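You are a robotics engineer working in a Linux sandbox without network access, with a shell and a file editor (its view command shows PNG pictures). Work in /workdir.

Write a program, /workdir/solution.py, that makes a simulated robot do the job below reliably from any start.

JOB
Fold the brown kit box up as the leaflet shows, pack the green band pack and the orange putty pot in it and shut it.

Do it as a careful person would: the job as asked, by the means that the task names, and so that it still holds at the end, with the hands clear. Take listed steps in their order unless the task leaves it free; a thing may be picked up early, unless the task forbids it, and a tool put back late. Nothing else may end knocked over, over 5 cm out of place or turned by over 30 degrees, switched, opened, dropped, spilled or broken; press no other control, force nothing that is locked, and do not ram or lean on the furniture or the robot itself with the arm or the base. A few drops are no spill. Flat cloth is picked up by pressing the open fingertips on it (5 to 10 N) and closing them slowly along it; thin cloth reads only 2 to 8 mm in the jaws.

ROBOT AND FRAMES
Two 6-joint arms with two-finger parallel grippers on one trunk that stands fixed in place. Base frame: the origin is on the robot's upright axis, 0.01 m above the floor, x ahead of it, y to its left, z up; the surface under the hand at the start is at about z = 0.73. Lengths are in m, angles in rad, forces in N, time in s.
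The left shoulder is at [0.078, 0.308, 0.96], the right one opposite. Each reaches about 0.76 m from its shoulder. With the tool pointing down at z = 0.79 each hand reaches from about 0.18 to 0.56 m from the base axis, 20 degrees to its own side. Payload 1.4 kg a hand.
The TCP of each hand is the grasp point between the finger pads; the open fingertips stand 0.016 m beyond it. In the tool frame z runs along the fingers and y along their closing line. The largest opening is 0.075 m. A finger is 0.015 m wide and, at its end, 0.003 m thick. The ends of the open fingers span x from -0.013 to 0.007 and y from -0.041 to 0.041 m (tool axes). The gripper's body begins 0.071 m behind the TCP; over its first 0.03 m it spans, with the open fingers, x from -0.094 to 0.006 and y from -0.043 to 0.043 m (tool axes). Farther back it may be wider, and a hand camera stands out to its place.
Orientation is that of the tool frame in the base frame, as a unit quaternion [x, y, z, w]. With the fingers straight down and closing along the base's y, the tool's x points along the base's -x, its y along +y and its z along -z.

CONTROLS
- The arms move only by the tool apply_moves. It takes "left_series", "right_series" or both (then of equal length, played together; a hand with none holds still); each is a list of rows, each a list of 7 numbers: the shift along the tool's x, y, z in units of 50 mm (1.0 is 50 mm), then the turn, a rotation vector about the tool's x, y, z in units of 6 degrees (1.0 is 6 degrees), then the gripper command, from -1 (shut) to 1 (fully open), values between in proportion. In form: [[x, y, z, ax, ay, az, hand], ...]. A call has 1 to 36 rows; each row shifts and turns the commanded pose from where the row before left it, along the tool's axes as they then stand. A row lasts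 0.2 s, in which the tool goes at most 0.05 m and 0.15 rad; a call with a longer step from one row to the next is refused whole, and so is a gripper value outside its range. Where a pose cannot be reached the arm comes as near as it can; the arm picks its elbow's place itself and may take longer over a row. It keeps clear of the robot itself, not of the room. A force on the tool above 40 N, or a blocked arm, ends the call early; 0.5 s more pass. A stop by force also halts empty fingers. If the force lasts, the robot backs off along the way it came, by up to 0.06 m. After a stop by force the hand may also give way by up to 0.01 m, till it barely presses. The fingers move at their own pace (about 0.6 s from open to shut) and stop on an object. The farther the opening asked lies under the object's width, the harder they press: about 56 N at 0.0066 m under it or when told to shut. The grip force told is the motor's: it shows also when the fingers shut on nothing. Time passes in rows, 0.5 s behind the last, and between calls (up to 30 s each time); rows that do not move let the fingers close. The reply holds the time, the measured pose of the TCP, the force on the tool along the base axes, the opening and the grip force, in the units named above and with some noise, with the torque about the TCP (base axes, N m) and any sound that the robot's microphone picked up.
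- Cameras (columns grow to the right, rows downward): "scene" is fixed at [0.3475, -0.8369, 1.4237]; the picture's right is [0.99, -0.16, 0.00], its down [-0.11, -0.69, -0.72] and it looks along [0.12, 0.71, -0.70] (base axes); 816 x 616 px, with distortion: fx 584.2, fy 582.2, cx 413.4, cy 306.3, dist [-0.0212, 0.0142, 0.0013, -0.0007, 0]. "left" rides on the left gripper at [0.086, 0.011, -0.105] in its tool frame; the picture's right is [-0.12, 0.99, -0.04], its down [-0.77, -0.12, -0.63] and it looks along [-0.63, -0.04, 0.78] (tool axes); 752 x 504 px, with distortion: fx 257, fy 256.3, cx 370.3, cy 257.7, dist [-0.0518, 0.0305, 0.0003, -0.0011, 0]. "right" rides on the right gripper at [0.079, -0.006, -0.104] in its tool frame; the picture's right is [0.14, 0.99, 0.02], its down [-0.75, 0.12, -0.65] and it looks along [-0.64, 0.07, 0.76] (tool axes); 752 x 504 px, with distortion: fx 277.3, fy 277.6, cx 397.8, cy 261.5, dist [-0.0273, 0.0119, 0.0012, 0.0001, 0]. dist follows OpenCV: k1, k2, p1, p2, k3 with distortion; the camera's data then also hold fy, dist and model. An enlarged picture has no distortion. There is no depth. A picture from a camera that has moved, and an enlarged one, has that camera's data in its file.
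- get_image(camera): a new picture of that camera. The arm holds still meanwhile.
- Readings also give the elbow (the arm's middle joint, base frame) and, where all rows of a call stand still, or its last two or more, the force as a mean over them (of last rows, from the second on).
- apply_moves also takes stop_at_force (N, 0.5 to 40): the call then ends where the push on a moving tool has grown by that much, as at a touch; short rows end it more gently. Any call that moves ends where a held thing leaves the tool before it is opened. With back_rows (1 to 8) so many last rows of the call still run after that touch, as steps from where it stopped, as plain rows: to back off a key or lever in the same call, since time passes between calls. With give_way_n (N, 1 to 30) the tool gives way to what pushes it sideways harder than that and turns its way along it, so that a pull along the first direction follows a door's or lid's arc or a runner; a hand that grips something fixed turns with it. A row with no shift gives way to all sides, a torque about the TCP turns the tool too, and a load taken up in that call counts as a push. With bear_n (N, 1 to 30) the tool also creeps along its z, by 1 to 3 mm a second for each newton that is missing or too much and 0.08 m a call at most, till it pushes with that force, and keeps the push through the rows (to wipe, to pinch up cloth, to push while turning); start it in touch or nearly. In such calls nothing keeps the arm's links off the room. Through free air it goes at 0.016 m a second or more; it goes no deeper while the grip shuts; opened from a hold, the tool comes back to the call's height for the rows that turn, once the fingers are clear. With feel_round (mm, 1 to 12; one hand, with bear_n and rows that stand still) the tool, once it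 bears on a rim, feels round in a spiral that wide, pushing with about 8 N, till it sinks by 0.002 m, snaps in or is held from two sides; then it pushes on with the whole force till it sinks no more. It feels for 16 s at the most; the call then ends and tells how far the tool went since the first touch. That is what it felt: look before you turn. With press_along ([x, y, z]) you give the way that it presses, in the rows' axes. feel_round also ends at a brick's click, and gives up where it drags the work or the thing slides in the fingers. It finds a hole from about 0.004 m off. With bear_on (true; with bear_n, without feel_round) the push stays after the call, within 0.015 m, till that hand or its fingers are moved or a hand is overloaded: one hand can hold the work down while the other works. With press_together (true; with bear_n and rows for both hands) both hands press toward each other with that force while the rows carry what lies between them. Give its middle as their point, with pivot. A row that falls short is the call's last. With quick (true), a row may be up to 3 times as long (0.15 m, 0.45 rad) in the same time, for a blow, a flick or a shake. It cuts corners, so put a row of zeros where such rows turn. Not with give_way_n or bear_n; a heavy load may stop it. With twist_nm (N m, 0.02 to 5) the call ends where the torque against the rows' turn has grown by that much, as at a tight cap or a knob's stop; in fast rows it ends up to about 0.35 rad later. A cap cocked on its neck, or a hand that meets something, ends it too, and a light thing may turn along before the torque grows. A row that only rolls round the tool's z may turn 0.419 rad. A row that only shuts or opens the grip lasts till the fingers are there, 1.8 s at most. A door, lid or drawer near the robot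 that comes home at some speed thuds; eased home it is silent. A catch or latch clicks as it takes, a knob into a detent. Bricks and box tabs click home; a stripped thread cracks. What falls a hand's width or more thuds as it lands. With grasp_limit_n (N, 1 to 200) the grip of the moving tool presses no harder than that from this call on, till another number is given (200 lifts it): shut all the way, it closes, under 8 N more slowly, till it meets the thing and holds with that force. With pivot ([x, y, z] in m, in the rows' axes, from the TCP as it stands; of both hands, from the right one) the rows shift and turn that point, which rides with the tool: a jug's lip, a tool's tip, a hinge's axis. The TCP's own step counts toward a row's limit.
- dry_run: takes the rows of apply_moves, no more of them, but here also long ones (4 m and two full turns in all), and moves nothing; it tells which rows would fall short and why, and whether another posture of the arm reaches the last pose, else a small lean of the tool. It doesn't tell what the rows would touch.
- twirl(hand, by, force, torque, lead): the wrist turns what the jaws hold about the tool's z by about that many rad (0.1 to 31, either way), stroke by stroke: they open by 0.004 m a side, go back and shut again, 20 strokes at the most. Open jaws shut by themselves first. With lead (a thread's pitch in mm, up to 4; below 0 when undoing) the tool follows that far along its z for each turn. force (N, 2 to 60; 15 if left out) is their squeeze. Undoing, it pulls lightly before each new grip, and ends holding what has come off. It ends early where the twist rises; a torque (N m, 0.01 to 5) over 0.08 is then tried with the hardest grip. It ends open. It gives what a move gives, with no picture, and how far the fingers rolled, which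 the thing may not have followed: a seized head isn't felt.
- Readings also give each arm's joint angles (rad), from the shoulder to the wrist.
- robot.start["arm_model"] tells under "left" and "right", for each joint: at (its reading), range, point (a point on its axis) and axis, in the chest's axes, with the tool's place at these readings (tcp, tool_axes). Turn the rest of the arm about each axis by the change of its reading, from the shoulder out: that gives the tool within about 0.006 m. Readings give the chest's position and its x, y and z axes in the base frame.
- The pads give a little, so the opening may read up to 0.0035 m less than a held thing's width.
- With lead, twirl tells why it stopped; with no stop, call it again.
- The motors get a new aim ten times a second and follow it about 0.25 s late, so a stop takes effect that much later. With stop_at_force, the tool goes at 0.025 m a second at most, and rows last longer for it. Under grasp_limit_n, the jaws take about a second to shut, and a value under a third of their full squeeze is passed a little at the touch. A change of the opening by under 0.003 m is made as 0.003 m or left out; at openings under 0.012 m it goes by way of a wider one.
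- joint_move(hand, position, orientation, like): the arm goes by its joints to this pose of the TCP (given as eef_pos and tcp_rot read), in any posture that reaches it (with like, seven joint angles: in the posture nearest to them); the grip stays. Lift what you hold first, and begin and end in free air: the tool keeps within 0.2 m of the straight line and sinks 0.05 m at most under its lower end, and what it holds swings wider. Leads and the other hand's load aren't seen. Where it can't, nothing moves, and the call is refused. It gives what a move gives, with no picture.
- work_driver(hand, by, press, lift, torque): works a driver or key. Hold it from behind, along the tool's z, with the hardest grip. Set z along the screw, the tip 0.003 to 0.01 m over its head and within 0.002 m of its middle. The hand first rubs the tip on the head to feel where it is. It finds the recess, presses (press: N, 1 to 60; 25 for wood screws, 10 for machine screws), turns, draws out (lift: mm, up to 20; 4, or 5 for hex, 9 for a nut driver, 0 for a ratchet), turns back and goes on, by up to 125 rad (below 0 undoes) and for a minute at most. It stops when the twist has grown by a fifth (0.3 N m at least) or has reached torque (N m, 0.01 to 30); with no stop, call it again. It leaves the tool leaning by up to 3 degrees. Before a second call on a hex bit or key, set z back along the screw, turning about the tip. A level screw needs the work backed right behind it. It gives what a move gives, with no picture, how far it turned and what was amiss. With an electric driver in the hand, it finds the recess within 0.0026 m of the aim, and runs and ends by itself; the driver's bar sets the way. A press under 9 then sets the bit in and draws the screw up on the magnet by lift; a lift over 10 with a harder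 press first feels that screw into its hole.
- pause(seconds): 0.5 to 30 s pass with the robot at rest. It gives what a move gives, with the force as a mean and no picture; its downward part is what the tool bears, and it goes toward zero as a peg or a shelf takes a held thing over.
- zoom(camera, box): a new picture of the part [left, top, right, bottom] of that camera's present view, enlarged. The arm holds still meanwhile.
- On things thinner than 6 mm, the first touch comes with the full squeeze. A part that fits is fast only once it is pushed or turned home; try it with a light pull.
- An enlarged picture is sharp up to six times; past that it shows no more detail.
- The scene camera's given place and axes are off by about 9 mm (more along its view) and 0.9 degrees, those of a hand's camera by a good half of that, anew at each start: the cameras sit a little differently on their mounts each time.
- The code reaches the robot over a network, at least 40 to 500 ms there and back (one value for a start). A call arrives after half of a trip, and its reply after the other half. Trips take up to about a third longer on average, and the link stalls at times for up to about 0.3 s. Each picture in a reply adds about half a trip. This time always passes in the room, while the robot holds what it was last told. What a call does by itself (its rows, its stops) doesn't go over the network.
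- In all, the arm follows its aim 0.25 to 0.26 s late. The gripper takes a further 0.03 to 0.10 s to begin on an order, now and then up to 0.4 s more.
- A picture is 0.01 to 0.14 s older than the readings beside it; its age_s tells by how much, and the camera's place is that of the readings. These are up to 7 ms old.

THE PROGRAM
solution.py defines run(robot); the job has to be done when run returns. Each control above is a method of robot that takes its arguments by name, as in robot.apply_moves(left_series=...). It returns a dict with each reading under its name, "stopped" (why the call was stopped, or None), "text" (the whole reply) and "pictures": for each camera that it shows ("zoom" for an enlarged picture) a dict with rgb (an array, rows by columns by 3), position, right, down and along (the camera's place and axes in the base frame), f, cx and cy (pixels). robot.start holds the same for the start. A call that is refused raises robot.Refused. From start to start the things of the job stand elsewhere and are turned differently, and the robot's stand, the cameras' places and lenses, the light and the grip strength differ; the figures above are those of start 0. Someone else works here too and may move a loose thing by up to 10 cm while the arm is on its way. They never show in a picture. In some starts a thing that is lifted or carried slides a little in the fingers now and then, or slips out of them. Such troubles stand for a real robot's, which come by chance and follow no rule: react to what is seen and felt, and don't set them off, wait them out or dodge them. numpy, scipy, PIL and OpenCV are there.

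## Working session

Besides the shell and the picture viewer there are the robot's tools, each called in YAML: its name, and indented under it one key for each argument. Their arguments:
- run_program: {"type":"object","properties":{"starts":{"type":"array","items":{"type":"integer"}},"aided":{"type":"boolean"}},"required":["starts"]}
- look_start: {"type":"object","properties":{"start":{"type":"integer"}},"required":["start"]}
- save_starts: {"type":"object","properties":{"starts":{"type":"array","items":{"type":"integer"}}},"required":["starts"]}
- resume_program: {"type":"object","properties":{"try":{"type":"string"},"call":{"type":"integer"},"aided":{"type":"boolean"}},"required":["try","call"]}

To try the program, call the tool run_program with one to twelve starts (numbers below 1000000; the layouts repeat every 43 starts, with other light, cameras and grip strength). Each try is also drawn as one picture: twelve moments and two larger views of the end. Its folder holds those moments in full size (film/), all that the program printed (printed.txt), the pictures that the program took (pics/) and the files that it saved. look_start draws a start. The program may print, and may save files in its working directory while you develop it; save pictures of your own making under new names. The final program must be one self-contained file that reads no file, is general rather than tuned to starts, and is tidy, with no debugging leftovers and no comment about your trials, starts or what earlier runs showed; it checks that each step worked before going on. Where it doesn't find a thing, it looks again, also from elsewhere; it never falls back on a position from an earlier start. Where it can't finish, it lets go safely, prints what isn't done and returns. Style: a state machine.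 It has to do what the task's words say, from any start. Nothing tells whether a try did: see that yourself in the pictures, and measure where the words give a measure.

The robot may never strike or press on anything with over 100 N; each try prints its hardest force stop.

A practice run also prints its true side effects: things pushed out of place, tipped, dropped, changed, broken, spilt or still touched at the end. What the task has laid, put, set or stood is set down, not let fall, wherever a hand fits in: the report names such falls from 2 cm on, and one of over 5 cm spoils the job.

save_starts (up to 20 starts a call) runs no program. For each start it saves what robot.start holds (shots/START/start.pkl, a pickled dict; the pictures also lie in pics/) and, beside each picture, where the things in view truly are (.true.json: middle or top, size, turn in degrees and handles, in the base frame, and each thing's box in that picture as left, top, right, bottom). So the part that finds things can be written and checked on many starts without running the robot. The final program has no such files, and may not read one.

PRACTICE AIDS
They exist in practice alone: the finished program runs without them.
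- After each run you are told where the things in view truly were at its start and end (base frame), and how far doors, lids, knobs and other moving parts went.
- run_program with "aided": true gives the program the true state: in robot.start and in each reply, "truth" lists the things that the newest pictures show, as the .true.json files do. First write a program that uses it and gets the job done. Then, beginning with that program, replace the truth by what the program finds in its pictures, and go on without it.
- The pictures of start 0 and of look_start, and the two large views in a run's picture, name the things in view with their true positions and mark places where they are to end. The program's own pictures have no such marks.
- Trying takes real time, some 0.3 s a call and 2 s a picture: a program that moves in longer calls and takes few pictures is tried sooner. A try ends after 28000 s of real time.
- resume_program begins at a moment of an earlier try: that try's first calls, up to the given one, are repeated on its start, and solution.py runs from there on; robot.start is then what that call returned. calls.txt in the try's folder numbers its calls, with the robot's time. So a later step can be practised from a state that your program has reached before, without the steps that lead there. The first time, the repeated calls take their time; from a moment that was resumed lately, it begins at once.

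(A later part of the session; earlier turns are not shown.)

```bash
cd /workdir && cat src/d_fit.py; cat tmp/a1.py
```

```text
# ----------------------------------------------------------------------------
# Fitting the folded box to pictures
# ----------------------------------------------------------------------------

def edge_samples():
    """Points along the panels' edges: panel, place, outward normal, and which hinge it is."""
    rows = []
    for number, (name, panel) in enumerate(PANELS.items()):
        for a, b in zip(panel.outline, np.roll(panel.outline, -1, 0)):
            count = int(np.linalg.norm(b - a) / (4 * MM))
            normal = np.cross(unit(b - a), Z)
            if count < 3 or (name != "floor" and normal @ panel.outward < -0.999):
                continue
            hinges = [i for i, child in enumerate(PANELS.values())
                      if child.parent == name and normal @ child.outward > 0.999]
            for share in (np.arange(count) + 0.5) / count:
                point = a + (b - a) * share
                if name == "inner" and normal[1] > 0.9 and 33 * MM < abs(point[0]) < 66 * MM:
                    point = point + 3 * MM * Y
                rows.append((number, point, normal, hinges[0] if hinges else 0))
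    for x in np.r_[-65:-33:2.5, 35:67:2.5]:
        rows.append((0, np.array([x, 74.3, 0]) * MM, Y, -1))
    return [np.array(column) for column in zip(*rows)]


EDGE_PANEL, EDGE_POINT, EDGE_NORMAL, EDGE_HINGE = edge_samples()


def carried_by():
    """Which hinges (columns) move which panel (rows)."""
    table = np.zeros((len(PANELS), len(HINGES)))
    for row, name in enumerate(PANELS):
        while name != "floor":
            table[row, HINGES.index(name)] = 1
            name = PANELS[name].parent
    return table


CARRIED = carried_by()


def card_depths(frames, rays, margin):
    """For each panel and ray from the camera: at which multiple of the ray it is hit, or inf."""
    depths = np.full((len(frames), len(rays)), np.inf)
    for number, (pose, panel) in enumerate(zip(frames, PANELS.values())):
        eye, local = inverse(pose)[:3, 3], rays @ pose[:3, :3]
        normals = np.cross(unit(np.roll(panel.outline, -1, 0) - panel.outline), Z)
        limits = np.r_[(normals * panel.outline).sum(1) + margin, HALF_CARD, HALF_CARD]
        normals = np.vstack([normals, Z, -Z])
        rate = local @ normals.T + 1e-12
        reach = (limits - normals @ eye) / rate
        enter = np.where(rate < 0, reach, 0).max(1)
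        hit = enter < np.where(rate > 0, reach, np.inf).min(1)
        depths[number, hit] = enter[hit]
    return depths


class Sketch:
    """The edges of the box that a view should show."""

    def __init__(self, view, box_in_camera, angles):
        self.frames = np.array([box_in_camera @ f for f in panel_frames(angles).values()])
        rot = self.frames[EDGE_PANEL, :3, :3]
        points = np.einsum("nij,nj->ni", rot, EDGE_POINT) + self.frames[EDGE_PANEL, :3, 3]
        outward, face = np.einsum("nij,nj->ni", rot, EDGE_NORMAL), rot[:, :, 2]
        along = np.cross(face, outward)
        side = unit(np.cross(along, points))
        side *= np.sign((side * outward).sum(1) + 1e-12)[:, None]
        cut, slot = EDGE_HINGE == 0, EDGE_HINGE < 0
        lift = (side * face).sum(1)
        offset = np.where(cut[:, None], face * np.sign(lift)[:, None], side) * HALF_CARD
        scale = view.focal[0] / np.maximum(points[:, 2], 0.01)
        own = np.arange(len(PANELS))[:, None]
        own = (own == EDGE_PANEL) | ((own == EDGE_HINGE) & (EDGE_HINGE > 0))
        covered = np.where(own, np.inf, card_depths(self.frames, points, MM)).min(0)
        covered = (1 - covered) * np.linalg.norm(points, axis=1) > 3 * MM
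        beyond = points + offset + side * (3 / scale + MM)[:, None]
        free = np.isinf(card_depths(self.frames, beyond, 0).min(0))
        free &= np.isinf(card_depths(self.frames, beyond + side * 3 * MM, 0).min(0))
        towards = -face * np.sign((face * points).sum(1))[:, None] * HALF_CARD
        child = self.frames[np.maximum(EDGE_HINGE, 0), :3, 2]
        corner = (face + child) / np.maximum(1 + (face * child).sum(1), 0.7)[:, None]
        inner = (face * points).sum(1) < 0
        both = inner == ((child * points).sum(1) < 0)
        crease = np.where(inner[:, None], corner, -unit(corner)) * HALF_CARD
        offset = np.where(((EDGE_HINGE > 0) & both)[:, None], crease, offset)
        offset = np.where(slot[:, None], towards, offset)
        points = points + offset
        pixels = view.pixels(points)
        tangent = view.pixels(points + along * MM) - pixels
        normal = unit(tangent[:, ::-1] * [1, -1])
        normal *= np.sign(((view.pixels(points + side * MM) - pixels) * normal).sum(1))[:, None]
        other = np.where(slot[:, None], points + outward * 2.2 * MM, points - 2 * offset)
        width = np.abs(((view.pixels(other) - pixels) * normal).sum(1))
        bend = np.abs(np.r_[0, list(angles.values())])[np.maximum(EDGE_HINGE, 0)]
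        keep = ~covered & (points[:, 2] > 0.03) & view.inside(pixels, 5)
        keep &= (np.abs(points[:, :2]).max(1) < 1.7 * points[:, 2]) & (cut | slot | (bend > 30))
        keep &= sample(view.hidden, pixels) == 0
        self.points, self.pixels, self.normal = points[keep], pixels[keep], normal[keep]
        self.panel, self.free, self.slot = EDGE_PANEL[keep], (free & ~slot)[keep], slot[keep]
        self.crease = (EDGE_HINGE > 0)[keep]
        self.width = np.where(slot | (cut & ((outward * points).sum(1) < 0)), width, 0)[keep]
        self.scale = scale[keep]
        self.weight = np.minimum(np.linalg.norm(tangent, axis=1)[keep], 1.0)


def edge_strength(view, sketch, reach):
    """How much the picture looks like each sketched edge, at steps of a pixel across it."""
    steps = np.arange(-reach, reach + 1)[None, :, None]

    def across(image, shift):
        shift = np.reshape(shift, (-1, 1, 1))
        return sample(image, sketch.pixels[:, None] + sketch.normal[:, None] * (steps + shift))

    within, before, after, beyond = (across(view.smooth, shift) for shift in (-3 - sketch.width, -1, 1, 3))
    cooler = np.log(within[..., 0] / within[..., 2] * beyond[..., 2] / beyond[..., 0])
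    rise = (after - before)[..., 2] / beyond[..., 2] * (beyond[..., 2] > 1.1 * within[..., 2])
    contrast = np.mean([across(view.contrast, -share * sketch.width) for share in (0, 0.5, 1)], 0)
    contrast = 0.5 * np.tanh(np.maximum(contrast - 0.5, 0))
    on_dark = 0.5 * contrast * (beyond[..., 2] < within[..., 2])
    return np.where(sketch.free[:, None], np.maximum(3 * rise, on_dark) * (cooler > 0.15), contrast * (np.abs(cooler) < 0.2))


def fit_box(belief, views, rounds=8):
    """Updates the belief from pictures; gives the found and the sketched lengths of outline and of inner edges."""
    size = len(belief.mean)
    play = np.tile([0.0004] * 3 + [0.003] * 3, len(views))
    prior = np.r_[belief.mean, np.zeros(len(play))]
    cov = np.zeros((len(prior),) * 2)
    cov[:size, :size], cov[size:, size:] = belief.cov, np.diag(play ** 2)
    scales = np.sqrt(np.diag(cov))
    stiffness = np.linalg.inv(cov / np.outer(scales, scales)) / np.outer(scales, scales)
    state = prior.copy()
    for turn in range(rounds):
        parts, lengths = [], np.zeros((2, 2))
        for number, view in enumerate(views):
            own = size + 6 * number + np.arange(6)
            camera, camera_slopes = belief.camera(view)
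            camera = camera @ twist(state[own])
            sketch = Sketch(view, inverse(camera) @ belief.box, belief.angles)
            if len(sketch.points) < 10:
                continue
            pull = np.stack([((view.pixels(sketch.points + d * 1e-5) - sketch.pixels)
                              * sketch.normal).sum(1) * 1e5 for d in np.eye(3)], 1) @ camera[:3, :3].T
            wrench = np.c_[pull, np.cross(apply(camera, sketch.points), pull)]
            slopes = np.zeros((len(pull), len(state)))
            slopes[:, :size] = -wrench @ camera_slopes
            slopes[:, own] = -wrench @ twist_columns(camera[:3, :3], camera[:3, 3])
            slopes[:, belief.part["box"]] = wrench @ twist_columns(np.eye(3), belief.box[:3, 3])
            hinges = np.array([twist_columns(f[:3, :3], apply(f, PANELS[n].hinge))[:, 3:] @ PANELS[n].axis
                               for n, f in zip(HINGES, camera @ sketch.frames[1:])]).T
            slopes[:, belief.part["angles"]] = np.radians(wrench @ hinges) * CARRIED[sketch.panel]
            spread = np.sqrt(((slopes @ cov) * slopes).sum(1))
            spread = np.minimum(spread, 20) * 0.55 ** turn + 0.4 + 0.3 * MM * sketch.scale
            reach = int(min(2.5 * spread.max(), 50)) + 2
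            strength = edge_strength(view, sketch, reach)
            steps = np.arange(-reach, reach + 1)
            liked = strength * np.exp(-0.5 * (steps / (2 * spread[:, None] + 1)) ** 2)
            peak = (strength[:, 1:-1] >= strength[:, :-2]) & (strength[:, 1:-1] >= strength[:, 2:])
            best, rows = (liked[:, 1:-1] * peak).argmax(1) + 1, np.arange(len(pull))
            low, top, high = (strength[rows, best + k] for k in (-1, 0, 1))
            miss = steps[best] + np.clip((low - high) / np.minimum(2 * (low - 2 * top + high), -1e-6), -1, 1)
            noise = (1.0 + 0.9 * MM * sketch.scale) * np.where(sketch.free, 1, 1.5 + sketch.crease)
            trust = np.clip((top - 0.1) / 0.3, 0, 1) * sketch.weight / noise ** 2
            parts.append((slopes, miss, trust, spread))
            met = (top > 0.15) & (np.abs(miss) < 1 + MM * sketch.scale)
            lengths += [[sketch.weight[kind & met].sum(), sketch.weight[kind].sum()] for kind in (sketch.free, ~sketch.free)]
            view.debug = sketch, miss, top, met
        if not parts:
            return lengths
        slopes, miss, trust, spread = (np.concatenate(p) for p in zip(*parts))
        change = np.zeros(len(state))
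        for slack in (3, 2, 1.4):
            weight = trust / (1 + ((miss - slopes @ change) / (slack * spread)) ** 2) ** 2
            normal = stiffness + slopes.T @ (slopes * weight[:, None])
            change = np.linalg.solve(normal, slopes.T @ (weight * miss) + stiffness @ (prior - state))
        state = state + change
        belief.mean = state[:size].copy()
    posterior = np.linalg.inv(normal * np.outer(scales, scales)) * np.outer(scales, scales)
    belief.cov = (posterior + posterior.T)[:size, :size] / 2
    return lengths


def guesses(before, folds):
    """Angles to be tried, with their unlikeliness: all mixtures of listed angles, or shares of the expected folds."""
    if any(isinstance(angles, tuple) for angles in folds.values()):
        return [(dict(zip(folds, angles)), 0) for angles in itertools.product(*folds.values())]
    change = sum(abs(angle - before[name]) for name, angle in folds.items())
    return [({name: before[name] + share * (angle - before[name]) for name, angle in folds.items()}, 2 * abs(share - 1))
            for share in (np.linspace(0, 1.4, int(change / 9) + 3) if folds else [1])]


# How well a belief matches pictures, and the share of the box's edges that was found in them.
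Fit = collections.namedtuple("Fit", "score share belief")


def search_folds(belief, views, folds):
    """The best fit of the box for several guesses of how far the expected folds have come."""
    fits = []
    for angles, unlikeliness in guesses(belief.angles, folds):
        guess = copy.deepcopy(belief)
        for name, angle in angles.items():
            guess.expect(name, angle, 7)
        found, sketched = fit_box(guess, views).T
        score = (2 * found - sketched) @ (2, 1) - unlikeliness
        fits.append(Fit(score, found @ (2, 1) / (sketched @ (2, 1) + 20), guess))
    best = max(fits, key=lambda fit: fit.score)
    for score, _, rival in fits:
        for name in folds:
            if score > best.score - 5 and abs(rival.angles[name] - best.belief.angles[name]) > 10:
                best.belief.expect(name, best.belief.angles[name], 10)
    return best


def search_knocks(best, views, hinges):
    """Improves a fit where one of these hinges, or what carries it, is folded and may have been knocked."""
    for name in hinges:
        angles = best.belief.angles
        if max(angles[name], angles.get(PANELS[name].parent, 0)) > 5:
            knocked = search_folds(best.belief, views, {name: tuple(angles[name] + np.array([-14, 0, 14]))})
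            if knocked.score > best.score + 4:
                best = knocked
    return best
exec(open('/workdir/dev.py').read())
ims=[]
for f in sys.argv[1:]:
    b,views,d=loadfit(f)
    print({k:round(float(v)) for k,v in b.angles.items()});print({k:round(v['now']) for k,v in d['truth'].items() if 'now' in v})
    best=search_folds(b,views,d['folds']);print(best.share)
    fit_box(best.belief,views)
    ims+=[dbg(v) for v in views]
tile(ims,2,752)
```

```bash
cd /workdir && ./L 081:6 764 800 -v | cut -c1-200; ./L 081:1 610 640 | cut -c1-200; rm -f tmp/m.png; python3 tmp/a1.py runs/081_start6/fit786.pkl runs/081_start6/fit790.pkl runs/081_start6/fit799.pkl
```

```text
/workdir/runs/081_start6
#764 t1663.6 left tip [165.8 135.8 -3.8] lag [-3.9 2.3 4.6] F [-8.5 6.8 7.3] gap 67.9 0.0 tilt [-16.9 21]
#765 t1666.5 left tip [167.3 134.3 0.4] lag [-2.4 0.8 1.6] F [-4 1.7 -0.7] gap 44.9 11.0 tilt [-17.3 21.4] CK766
#766 roomiest 3.6 6 Put left -36,6 y-97 l29 r-1 [27.7 14.3 4.8]
#768 in hand 0.97 [6.8 0.3 0.2] [0.3 0.8 0.6]
#768 fit l 0.68 [386 -163] 3 d [-7 -2 0] 1 rim=89/83 inner=89/96
#771 t1677.6 left tip [-38 19.2 10.7] lag [-5.5 6.2 1] F [-0.5 -1 1.9] gap 44.9 11.3 tilt [4.4 26.8]
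#773 item green 0.61 [349 -163 746] 85 [354 -149 754] 86.0 0 CK
#773 stand [385 -67 3] -3.2 0
#773 stand [385 -67 -7] -1.1 0
#773 stand [385 -67 13] -1.8 0
#773 stand [410 -65 3] -0.7 0
#773 stand [360 -68 3] -3.2 0
#773 stand [385 -102 3] -4.4 0
#773 stand [385 -32 3] -10.3 0
#773 stand [360 -68 -15] -3.5 0
#773 stand [410 -65 21] -3.7 0
#773 roomiest 19.2 1 Grip right near at-0 f1 p-0 g0
#778 fit r 0.76 [386 -164] 3 d [-7 -3 0] 1 rim=89/83 inner=89/96
#779 t1721.7 right tip [-89.2 -2.6 24.1] lag [2.3 -2.3 -2] F [-4.3 -1.5 0.5] gap 9.4 0.1 tilt [-0.1 -0.1]
#780 t1724.5 left tip [-85.6 647.4 243.1] lag [4.5 5.1 0.1] F [4.1 1.8 1.9] gap 54.7 0.1 tilt [-11.3 -7.6]
#780 t1724.5 right tip [-59.7 95.4 25.9] lag [3.6 -0.9 -1.9] F [-3.3 -3.6 -0] gap 2.3 28.7 tilt [-0.5 -0.5]
#783 fit rs 0.81 [414 -65] 3 d [-7 -3 0] 0 rim=89/83 inner=89/96
#783 planned Poke right lid at2 f-1 p10 s0.2 g75
#783 planned Poke left lid at-0 f-1 p1 s-0.1 g0
#786 fit r 0.66 [413 -65] 3 d [-8 -3 1] 0 rim=89/83 inner=89/96
#790 fit l 0.24 [445 -69] -44 d [26 -96 1] -46 rim=89/83 inner=89/96 back=94/64 lid=69/23
#790 TROUBLE the box does not look as expected
#799 fit lr 0.25 [419 -58] 4 d [3 -102 1] 2 rim=89/83 inner=89/96 back=70/12 lid=57/77 flap=65/75
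#799 TROUBLE the box does not look as expected
/workdir/runs/081_start1
#618 fit r 0.67 d [-4 -1 2] 0 rim=89/77 inner=89/102 lid=16/16 CK
#618 Poke right lid at-0 f-1 p6 s0.1 g0 Clamp left front at-34 f1 p-3 l5 g32
#622 fit l 0.85 d [2 -1 2] 0 rim=89/77 inner=89/102
#628 fit r 0.41 d [-3 2 -1] -2 tilt3 rim=89/78 inner=89/102 lid=33/16 flap=52/69 nw=108/94
#628 TROUBLE the box does not look as expected
#637 fit lr 0.64 d [4 -4 1] 0 rim=89/77 inner=89/102
#637 item green 1.0 [574 36 757] 135
#637 item orang 1.0 [582 -102 757] 0
#637 Poke right lid at-0 f-1 p-3 s-0.2 g0 Clamp left front at-15 f1 p-6 l4 g32
#640 fit l 0.85 d [4 -3 1] 0 rim=89/77 inner=89/102
{'front': 90, 'rim': 89, 'inner': 89, 'back': 34, 'lid': 18, 'flap': 68, 'near': 90, 'near front ear': 89, 'near back ear': 89, 'near wing': 101, 'far': 89, 'far front ear': 90, 'far back ear': 90, 'far wing': 99}
{'lid': 16, 'flap': 70, 'far wing': 99, 'near wing': 100, 'back': 35, 'far back ear': 91, 'near back ear': 90, 'far': 89, 'near': 89, 'inner': 96, 'rim': 83}
0.6212014532773279
{'front': 90, 'rim': 89, 'inner': 89, 'back': 90, 'lid': 65, 'flap': 68, 'near': 90, 'near front ear': 89, 'near back ear': 89, 'near wing': 101, 'far': 89, 'far front ear': 90, 'far back ear': 90, 'far wing': 99}
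{'lid': 23, 'back': 64, 'far back ear': 91, 'near back ear': 90, 'far wing': 99, 'near wing': 100, 'flap': 70, 'rim': 83, 'inner': 96, 'front': 90, 'near front ear': 90, 'near': 89}
0.2232850402209043
{'front': 90, 'rim': 89, 'inner': 89, 'back': 90, 'lid': 65, 'flap': 68, 'near': 90, 'near front ear': 89, 'near back ear': 89, 'near wing': 101, 'far': 89, 'far front ear': 90, 'far back ear': 90, 'far wing': 99}
{'lid': 77, 'near wing': 100, 'flap': 75, 'far wing': 99, 'near back ear': 90, 'back': 12, 'far back ear': 91, 'near': 89, 'far': 89, 'rim': 83, 'inner': 96, 'front': 90}
0.15702305836367408
```

View /workdir/tmp/m.png

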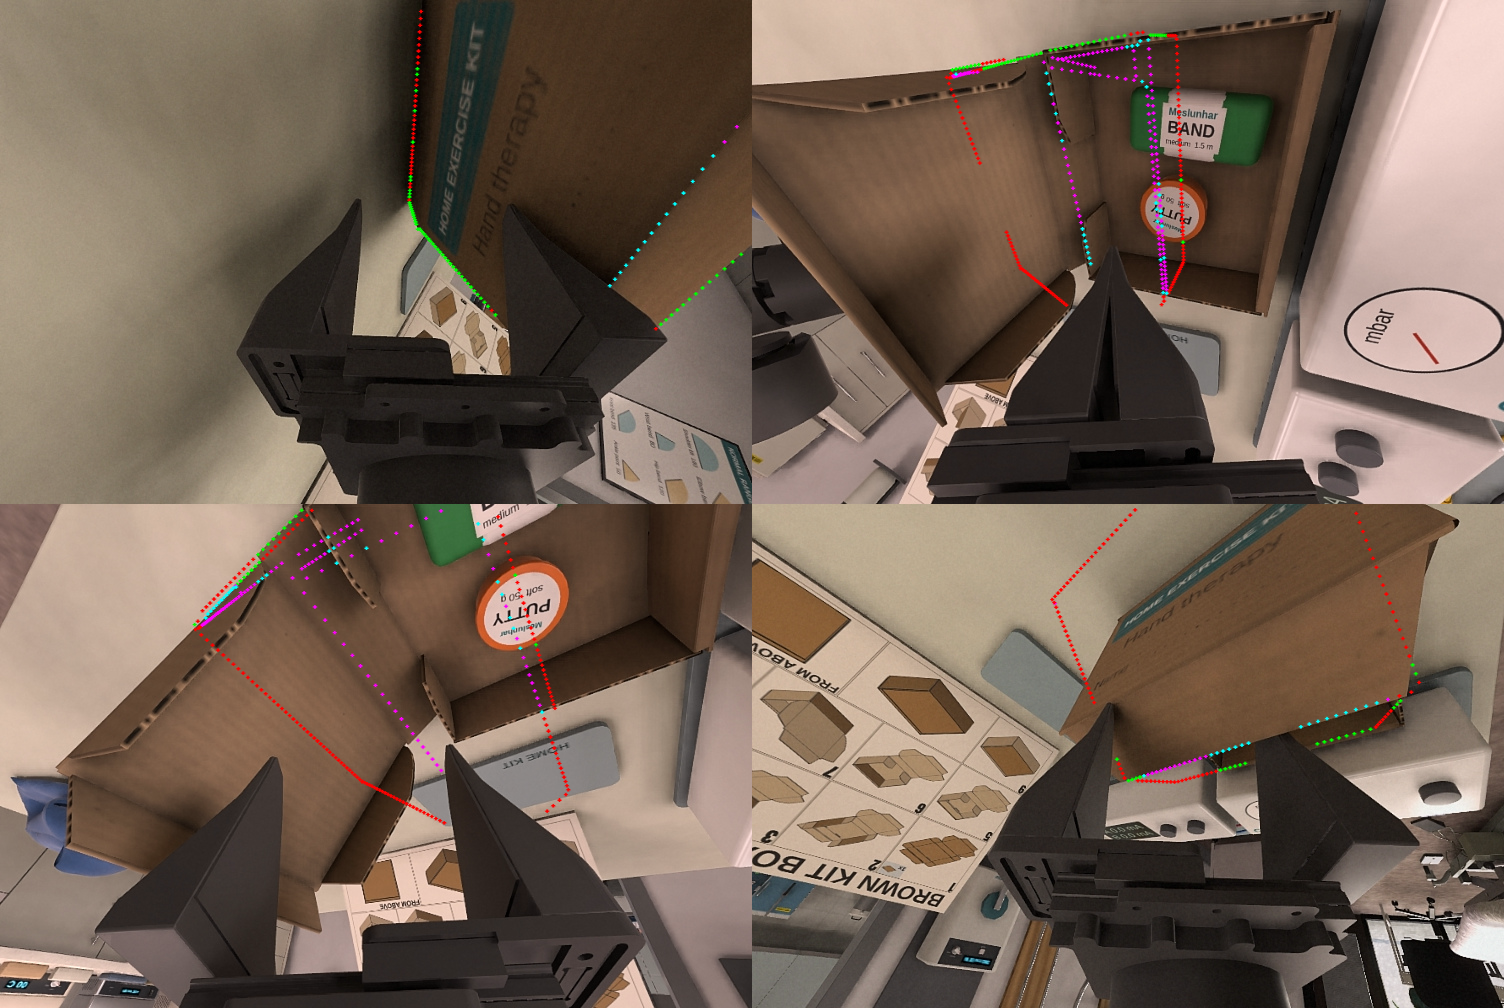

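```bash
cd /workdir && wc -l src/*.py && cat mk && cat ed.py && cat src/g_strokes.py
```

```text
   218 src/a_geom.py
    72 src/b_box.py
   246 src/c_belief.py
   225 src/d_fit.py
   220 src/e_room.py
   218 src/f_rig.py
   353 src/g_strokes.py
   486 src/h_skills.py
   224 src/i_table.py
   282 src/j_pack.py
   318 src/k_job.py
  2862 total
#!/bin/bash
cd /workdir; cat src/[a-z]_*.py exp/harness.py $1 > solution.py; echo "CK='$2'" >> solution.py; python3 -m py_compile solution.py
def sub(f,a,b,n=1):
    p='/workdir/'+(f if '/' in f else __import__('glob').glob(f'/workdir/src/{f}_*.py')[0][9:]);s=open(p).read()
    assert s.count(a)>=1 and (n==0 or s.count(a)==n),(f,s.count(a),a[:60]);open(p,'w').write(s.replace(a,b))
def span(f,a,z,b):
    """replace from the start of a up to (not including) z"""
    p='/workdir/'+(f if '/' in f else __import__('glob').glob(f'/workdir/src/{f}_*.py')[0][9:]);s=open(p).read()
    assert s.count(a)==1,(f,s.count(a),a[:60]);i=s.index(a);j=s.index(z,i+1) if z else len(s);open(p,'w').write(s[:i]+b+s[j:])


# ----------------------------------------------------------------------------
# Strokes: where a hand is, in the box's frame, at each angle of the panel that it folds
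# ----------------------------------------------------------------------------

PLAY = 4 * MM
FINGER = 3 * MM
AJAR = 0.04
FRONT = ("front", "rim", "inner")
FRONT_EARS = ("near front ear", "far front ear")
ROLLED = {"front": 89, "rim": 57, "inner": 122, "near": 88, "far": 88, "near front ear": 90, "far front ear": 90}
COVER = ("back", "lid", "flap")
LID = ("lid",)


class Plan:
    """A way to use a hand: the panels that its fingers may touch, and distances of its own to be kept."""

    touching, spare = (), ()


class Hold(Plan):
    """Shut fingers that press flat card onto the table."""

    height, gap, rise = HALF_CARD, SHUT, 0.03

    def __init__(self, hand, force, folds, x, y, yaw, lean_x, lean_y):
        self.folds = folds
        rot = spin((-lean_y, lean_x, 0), 1) @ attitude(yaw)
        self.hand, self.force, self.spot, self.tip = hand, force, np.array([x, y, 0]), lowest_tip(rot)
        self.local = tip_pose(self.spot + self.height * Z, rot, self.tip)
        self.cost = (5 + (lean_x ** 2 + lean_y ** 2) / 160) * MM

    def __repr__(self):
        return f"Hold {self.hand} {(self.spot[:2]*1000).round()} lean {np.degrees(-self.local[:2,2]).round()} x {self.local[:2,0]}"

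    def hover(self, box):
        return shifted(box @ self.local, self.rise * Z), self.gap

    def stands(self, box):
        yield box @ self.local, self.gap, (), pressing(self.hand, box @ self.local, -self.force * Z, self.tip)
        yield *self.hover(box), ()
        if self.folds:
            yield box @ self.local, SHUT, self.folds


class Pin(Hold):
    """Parted fingers, leaning away from a cloth, slide off the flap, gather the cloth and press it onto the table."""

    gap, rise, touching = 0.06, 0.05, ("cloth",)

    def __init__(self, start, length, *attitude):
        super().__init__("right", 10, (), *start, *attitude)
        self.length = length

    def stands(self, box):
        return [*super().stands(box), (box @ shifted(self.local, -self.length * Y), self.gap, ())]


class Peer(Plan):
    """An open hand that shows its camera a target from above."""

    def __init__(self, hand, target, turn, sway, height, back, lean, higher):
        way = unit((target - SHOULDER[hand]) * [1, 1, 0])
        bearing = bearing_of(way)
        rot = spin(way, sway) @ attitude(bearing + turn, bearing + 180, lean)
        self.hand, self.pose = hand, tip_pose(target - way * back + (height + higher) * Z, rot)
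        self.cost = (abs(back) + higher) / 10 + abs(lean) * 0.1 * MM

    def __repr__(self):
        return "Peer"

    def stands(self, box):
        return [(self.pose, OPEN, ())]


class Stroke(Plan):
    """The jaws stand across the hinge of a base panel; the outer finger is the one beyond it."""

    radius = 38 * MM
    pushes = 0.0
    berth, lift = 8 * MM, 0.04

    def __init__(self, stages, base, hand, flip, pitch, along):
        self.stages, self.base, self.hand, self.flip, self.along = stages, PANELS[base], hand, flip, along
        across = flip * self.base.outward
        self.upright = spin(self.base.outward, pitch) @ np.array([np.cross(Z, across), across, -Z]).T
        self.cost = pitch ** 2 / 130 * MM + abs(along) * 0.03
        self.text = f"{type(self).__name__} {hand} {base} at{along*1000:.0f} f{flip:.0f} p{pitch:.0f}"

    def __repr__(self):
        return self.text + f" g{(getattr(self,'gap',0) or 0)*1000:.0f}"

    def attitude(self, lean):
        return spin(self.base.axis, lean) @ self.upright

    def outer_tip(self, gap):
        return lowest_tip(self.upright, self.flip * gap / 2)

    def inner_tip(self, gap):
        return self.outer_tip(-gap)

    def command(self, box, angle, force):
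        """The pose and opening under which the working finger pushes with this force."""
        point, rot, gap, way = self.station(angle)
        pose = box @ tip_pose(point + way * [1, 1, 0] * PLAY * min(force, 1), rot, self.tip(gap))
        return pressing(self.hand, pose, box[:3, :3] @ way * force, self.tip(gap)), gap

    def clear(self, box, angle, back, up=0.0):
        """The pose and opening with the working finger drawn back from the card."""
        point, rot, gap, way = self.station(angle)
        return box @ tip_pose(point - unit(way * [1, 1, 0]) * back + up * Z, rot, self.tip(gap)), gap

    def stands(self, box):
        for angle, force in self.stages:
            yield *self.clear(box, angle, 0), self.angles(angle), self.command(box, angle, force)[0]
        for stand in (self.hover(box, 0), self.hover(box)):
            yield *stand, self.angles(self.stages[0][0])

    def hover(self, box, up=0.035):
        return self.clear(box, self.stages[0][0], self.berth, up)

    def progress(self, box, pose, gap, near):
        tip, angles = apply(inverse(box) @ pose, self.tip(gap)), near + np.arange(-40, 41)
        misses = [np.linalg.norm(point + way * [1, 1, 0] * PLAY - tip)
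                  for point, _, _, way in map(self.station, angles)]
        return angles[np.argmin(misses)], min(misses)


class Push(Stroke):
    """The outer finger carries the edge of the last of some hinged panels up and over."""

    def __init__(self, stages, hinges, keys, depth, hand, flip, pitch, along, gap, lean=-7):
        super().__init__(stages, hinges[-1], hand, flip, pitch, along)
        self.lean, self.gap, self.hinges, self.depth = lean, gap, hinges, depth
        self.pushes = stages[0][1]
        self.keys, self.tip = np.array(keys, float), self.outer_tip
        self.touching = hinges + tuple(name for name in PANELS if name.endswith(" ear") and PANELS[name].parent in hinges)
        if hinges == LID:
            self.touching, self.berth, self.lift = COVER, 25 * MM, 0.1

    def angles(self, angle):
        return {name: np.interp(angle, self.keys.sum(1), key) for name, key in zip(self.hinges, self.keys.T)}

    def station(self, angle):
        pose, rot = panel_frame(self.hinges[-1], self.angles(angle)), self.attitude(self.lean)
        edge = apply(pose, self.base.spot(self.base.length, self.along, -HALF_CARD))
        depth = np.interp(angle, (60, 90), (min(self.depth, 14 * MM), 14 * MM))
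        point = edge - depth * spin(self.base.axis, max(angle, 90 + self.lean)) @ self.base.outward
        return point, rot, self.gap, spin(self.base.axis, max(angle, 90 - angle / 3)) @ Z


class Prise(Push):
    """The outer fingertip presses against the cut edge of flat card and lifts it by friction."""

    def station(self, angle):
        return *super().station(angle)[:3], spin(self.base.axis, 90 + max(angle - 16, -angle / 4)) @ Z


class Poke(Stroke):
    """The tips of shut fingers follow the outside of back wall, lid and flap; the keys' numbers stand for angles.

    A key is a panel, the tips' distances in mm from its hinge and off its outer face, the three
    angles, the hand's lean to the front and its force.
    """

    touching = COVER

    def __init__(self, keys, gap, hand, flip, pitch, along, sway):
        super().__init__([(number, key[-1]) for number, key in enumerate(keys)], "lid", hand, flip, pitch, along)
        self.keys, self.gap, self.sway = keys, gap, sway
        self.cost += abs(along) * 0.3 + sway ** 2 * 10 * MM
        self.text += f' s{sway:.1f}'

    def tip(self, gap):
        return TIP - self.flip * gap / 2 * Y

    def between(self, number, column):
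        first = min(int(number), len(self.keys) - 2)
        a, b = (np.array(column(key), float) for key in self.keys[first:first + 2])
        return a + (b - a) * (number - first)

    def angles(self, number):
        return dict(zip(COVER, self.between(number, lambda key: key[3])))

    def station(self, number):
        def spot(key):
            pose = panel_frame(key[0], self.angles(number))
            point = apply(pose, PANELS[key[0]].spot(key[1] * MM, 0, -key[2] * MM - HALF_CARD - FINGER))
            return point + self.along * X, pose[:3, 2]

        point, way = self.between(number, spot)
        lean = self.between(number, lambda key: key[4])
        return point, self.attitude(lean) @ spin(Y, self.sway * (abs(lean) - 30)), self.gap, way

    def hover(self, box, up=0.035):
        return self.clear(box, 0, 0, up)

    def leg(self, first, last):
        """The stages from one key to another."""
        return [(number, self.between(number, lambda key: key[5])) for number in np.arange(first, last + 0.1, 0.25)]


class Tuck(Stroke):
    """The straight edge of the outer finger takes an ear round; it starts low, to spare the side."""

    radius = 42 * MM

    def __init__(self, stages, ear, side_angle, hand, pitch, lean, turn, gap):
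        self.name, self.ear, self.side = ear, PANELS[ear], PANELS[ear].parent
        flip = PANELS[self.side].axis @ self.ear.outward
        super().__init__(stages, self.side, hand, flip, flip * pitch, 0.0)
        self.touching, self.tip, self.side_angle = (ear, self.side), self.outer_tip, side_angle
        self.lean, self.gap, self.turned = lean, gap, spin(Z, -flip * turn) @ self.upright
        self.cost += abs(turn) * 0.2 * MM + (lean + 9) * MM + 0.3 * (gap - AJAR)
        self.text += f" t{turn:.0f} l{lean:.0f}"

    def angles(self, angle):
        rest = self.side_angle
        return {self.side: np.interp(angle, (0, 15, 60, 100), (rest, 86, 84, rest)), self.name: angle}

    def station(self, angle):
        pose = panel_frame(self.name, self.angles(angle))
        way, outward = pose[:3, 2], pose[:3, :3] @ self.ear.outward
        rot = spin(self.base.axis, np.interp(angle, (110, 155), (self.lean, 6))) @ self.turned
        height = np.interp(angle, (20, 60, 125, 155), (20 * MM, 28 * MM, 18 * MM, 14 * MM))
        length = (0.048 - height) / -rot[2, 2]
        edge = np.array([(0.007, self.flip * back * (FINGER + 0.2 * up), TIP[2] - up)
                         for up in (length, 0) for back in (0, 1)])
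        edge = (edge - self.tip(0)) @ rot.T
        spot = apply(pose, self.ear.spot(self.radius, 0, -HALF_CARD) + 20 * MM * self.base.outward)
        point = np.linalg.solve([way, outward, Z], [way @ spot - (edge @ way).max(),
                                                    outward @ (spot - edge[0]), height])
        return point, rot, self.gap, way

    def hover(self, box, up=0.06):
        overhang = min(up, 0.035) / np.tan(np.radians(self.side_angle))
        return self.clear(box, self.stages[0][0], 11 * MM + overhang, up)


class Roll(Push):
    """The inner finger takes the inner wall over and down while the outer one backs the front wall."""

    def __init__(self, stages, keys, hand, flip, pitch, along, lean):
        super().__init__(stages, FRONT, keys, None, hand, flip, pitch, along, None, lean)
        self.tip, self.touching = self.inner_tip, FRONT + FRONT_EARS

    def station(self, angle):
        pose = panel_frame("inner", self.angles(angle))
        lean = self.lean * np.interp(angle, (90, 150, 180, 235, 268), (0.5, 1, 1, 0.45, 0))
        across = spin(self.base.axis, lean) @ Y
        point = apply(pose, self.base.spot(np.interp(angle, (215, 250), (39 * MM, 30 * MM)), self.along, -HALF_CARD))
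        point = point + across * np.interp(angle - lean, (150, 200), (FINGER, 0))
        wall = PANELS["front"].hinge[1] + HALF_CARD + np.interp(angle, (90, 150, 200, 250), (50 * MM, 25 * MM, 14 * MM, 3 * MM))
        wall = max(wall, apply(pose, self.base.hinge)[1] + 6 * MM)
        way = spin(self.base.axis, np.clip(min(self.angles(angle)["front"] + 100, 180), angle - 30, 1.5 * angle - 45)) @ Z
        return point, self.attitude(lean), np.clip((wall - point[1]) / across[1], 13 * MM, OPEN), way


class Unroll(Stroke):
    """Shut fingers push a half-rolled wall open by its edge and press it flat; the keys' numbers stand for angles."""

    touching, gap = FRONT + FRONT_EARS, SHUT

    def __init__(self, now, hand, flip, pitch, along):
        super().__init__(list(enumerate((1, 2, 3, 3, 7))), "inner", hand, flip, pitch, along)
        self.keys, self.tip = np.array([now, (now[0] / 2, *now[1:]), (0, *now[1:]), (0, 10, 40), (0, 0, 0)]), self.outer_tip

    def angles(self, number):
        return {name: np.interp(number, range(5), key) for name, key in zip(FRONT, self.keys.T)}

    def station(self, number):
        edge = apply(panel_frame("inner", self.angles(number)), self.base.spot(self.base.length, self.along, HALF_CARD))
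        way = spin(X, np.interp(number, (2, 3, 4), (0, -25, -90))) @ Y
        return edge - 14 * MM * np.cross(X, way) - 2 * FINGER * way[1] * Y, self.upright, SHUT, way


class Clasp(Stroke):
    """The jaws pinch the rolled wall together."""

    def __init__(self, hand, flip, pitch, along):
        super().__init__((), "inner", hand, flip, pitch, along)
        self.touching, self.pitch = FRONT + FRONT_EARS, pitch

    def pose(self, box, up=0.0):
        return box @ tip_pose((self.along, 78 * MM, 32 * MM + up), self.attitude(-1))

    def stands(self, box):
        return [(self.pose(box, up), 0.02, ROLLED) for up in (0, 0.04)]


class Chock(Hold):
    """Shut fingers stand on the floor against the foot of the inner wall."""

    def __init__(self, hand, force, x, *attitude):
        super().__init__(hand, force, (), x, 0.06, *attitude)
        fingers = apply(self.local, hand_parts(SHUT)[:2])
        self.slack = 73.5 * MM - fingers[:, :4, 1].max()
        self.cost = self.cost / 3 + 3 * max(fingers[..., 1].max() - fingers[:, :4, 1].max(), 0)

    def stands(self, box):
        return [(shifted(pose, -5 * MM * box[:3, 1]), gap, ROLLED, *commands) for pose, gap, _, *commands in super().stands(box)]


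class Press(Hold):
    """The flat ends of shut fingers press on the ridge of the rolled wall."""

    height = 57.5 * MM

    def __init__(self, hand, force, x, *attitude):
        super().__init__(hand, force, (), x, 0.075, *attitude)
        rot = self.local[:3, :3]
        self.touching, self.tip, self.local = FRONT + FRONT_EARS, TIP, tip_pose(self.spot + self.height * Z, rot)
        breadth = np.abs(rot[1, :2]) @ (11 * MM, 2 * FINGER)
        self.cost = self.cost / 2 + 4 * (12.6 * MM - breadth) + 0.1 * max(abs(rot[1, 2]) - 0.3, 0)


class Grip(Stroke):
    """The jaws hold a wall upright by its faces."""

    def __init__(self, wall, hand, flip, pitch, along):
        super().__init__((), wall, hand, flip, pitch, along)
        self.touching = (wall,)

    def pose(self, box, out=0.0, up=0.0):
        return box @ tip_pose(self.base.spot(out, self.along, 26 * MM + up), self.upright)

    def hover(self, box, up=0.045):
        return self.pose(box, 6 * MM, up), AJAR

    def stands(self, box):
        return [(*self.hover(box, up), ()) for up in (0, 0.045)]


class Clamp(Stroke):
    """The jaws hold the box by the top of its finished front wall, leaning away from the lid."""

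    touching = FRONT + FRONT_EARS
    force, tip, gap, rise = 3, TIP, 0.032, 0.04

    def __init__(self, folds, hand, flip, pitch, along, lean):
        super().__init__((), "front", hand, flip, pitch, along)
        self.folds, self.spot = folds, np.array([along, 78 * MM, 42 * MM])
        self.local = tip_pose(self.spot, self.attitude(-lean))
        self.cost += lean * 0.3 * MM
        self.text += f" l{lean:.0f}"

    def hover(self, box):
        return shifted(box @ self.local, self.rise * Z), self.gap

    def stands(self, box):
        return [(box @ self.local, self.gap, self.folds), (*self.hover(box), ())]
```

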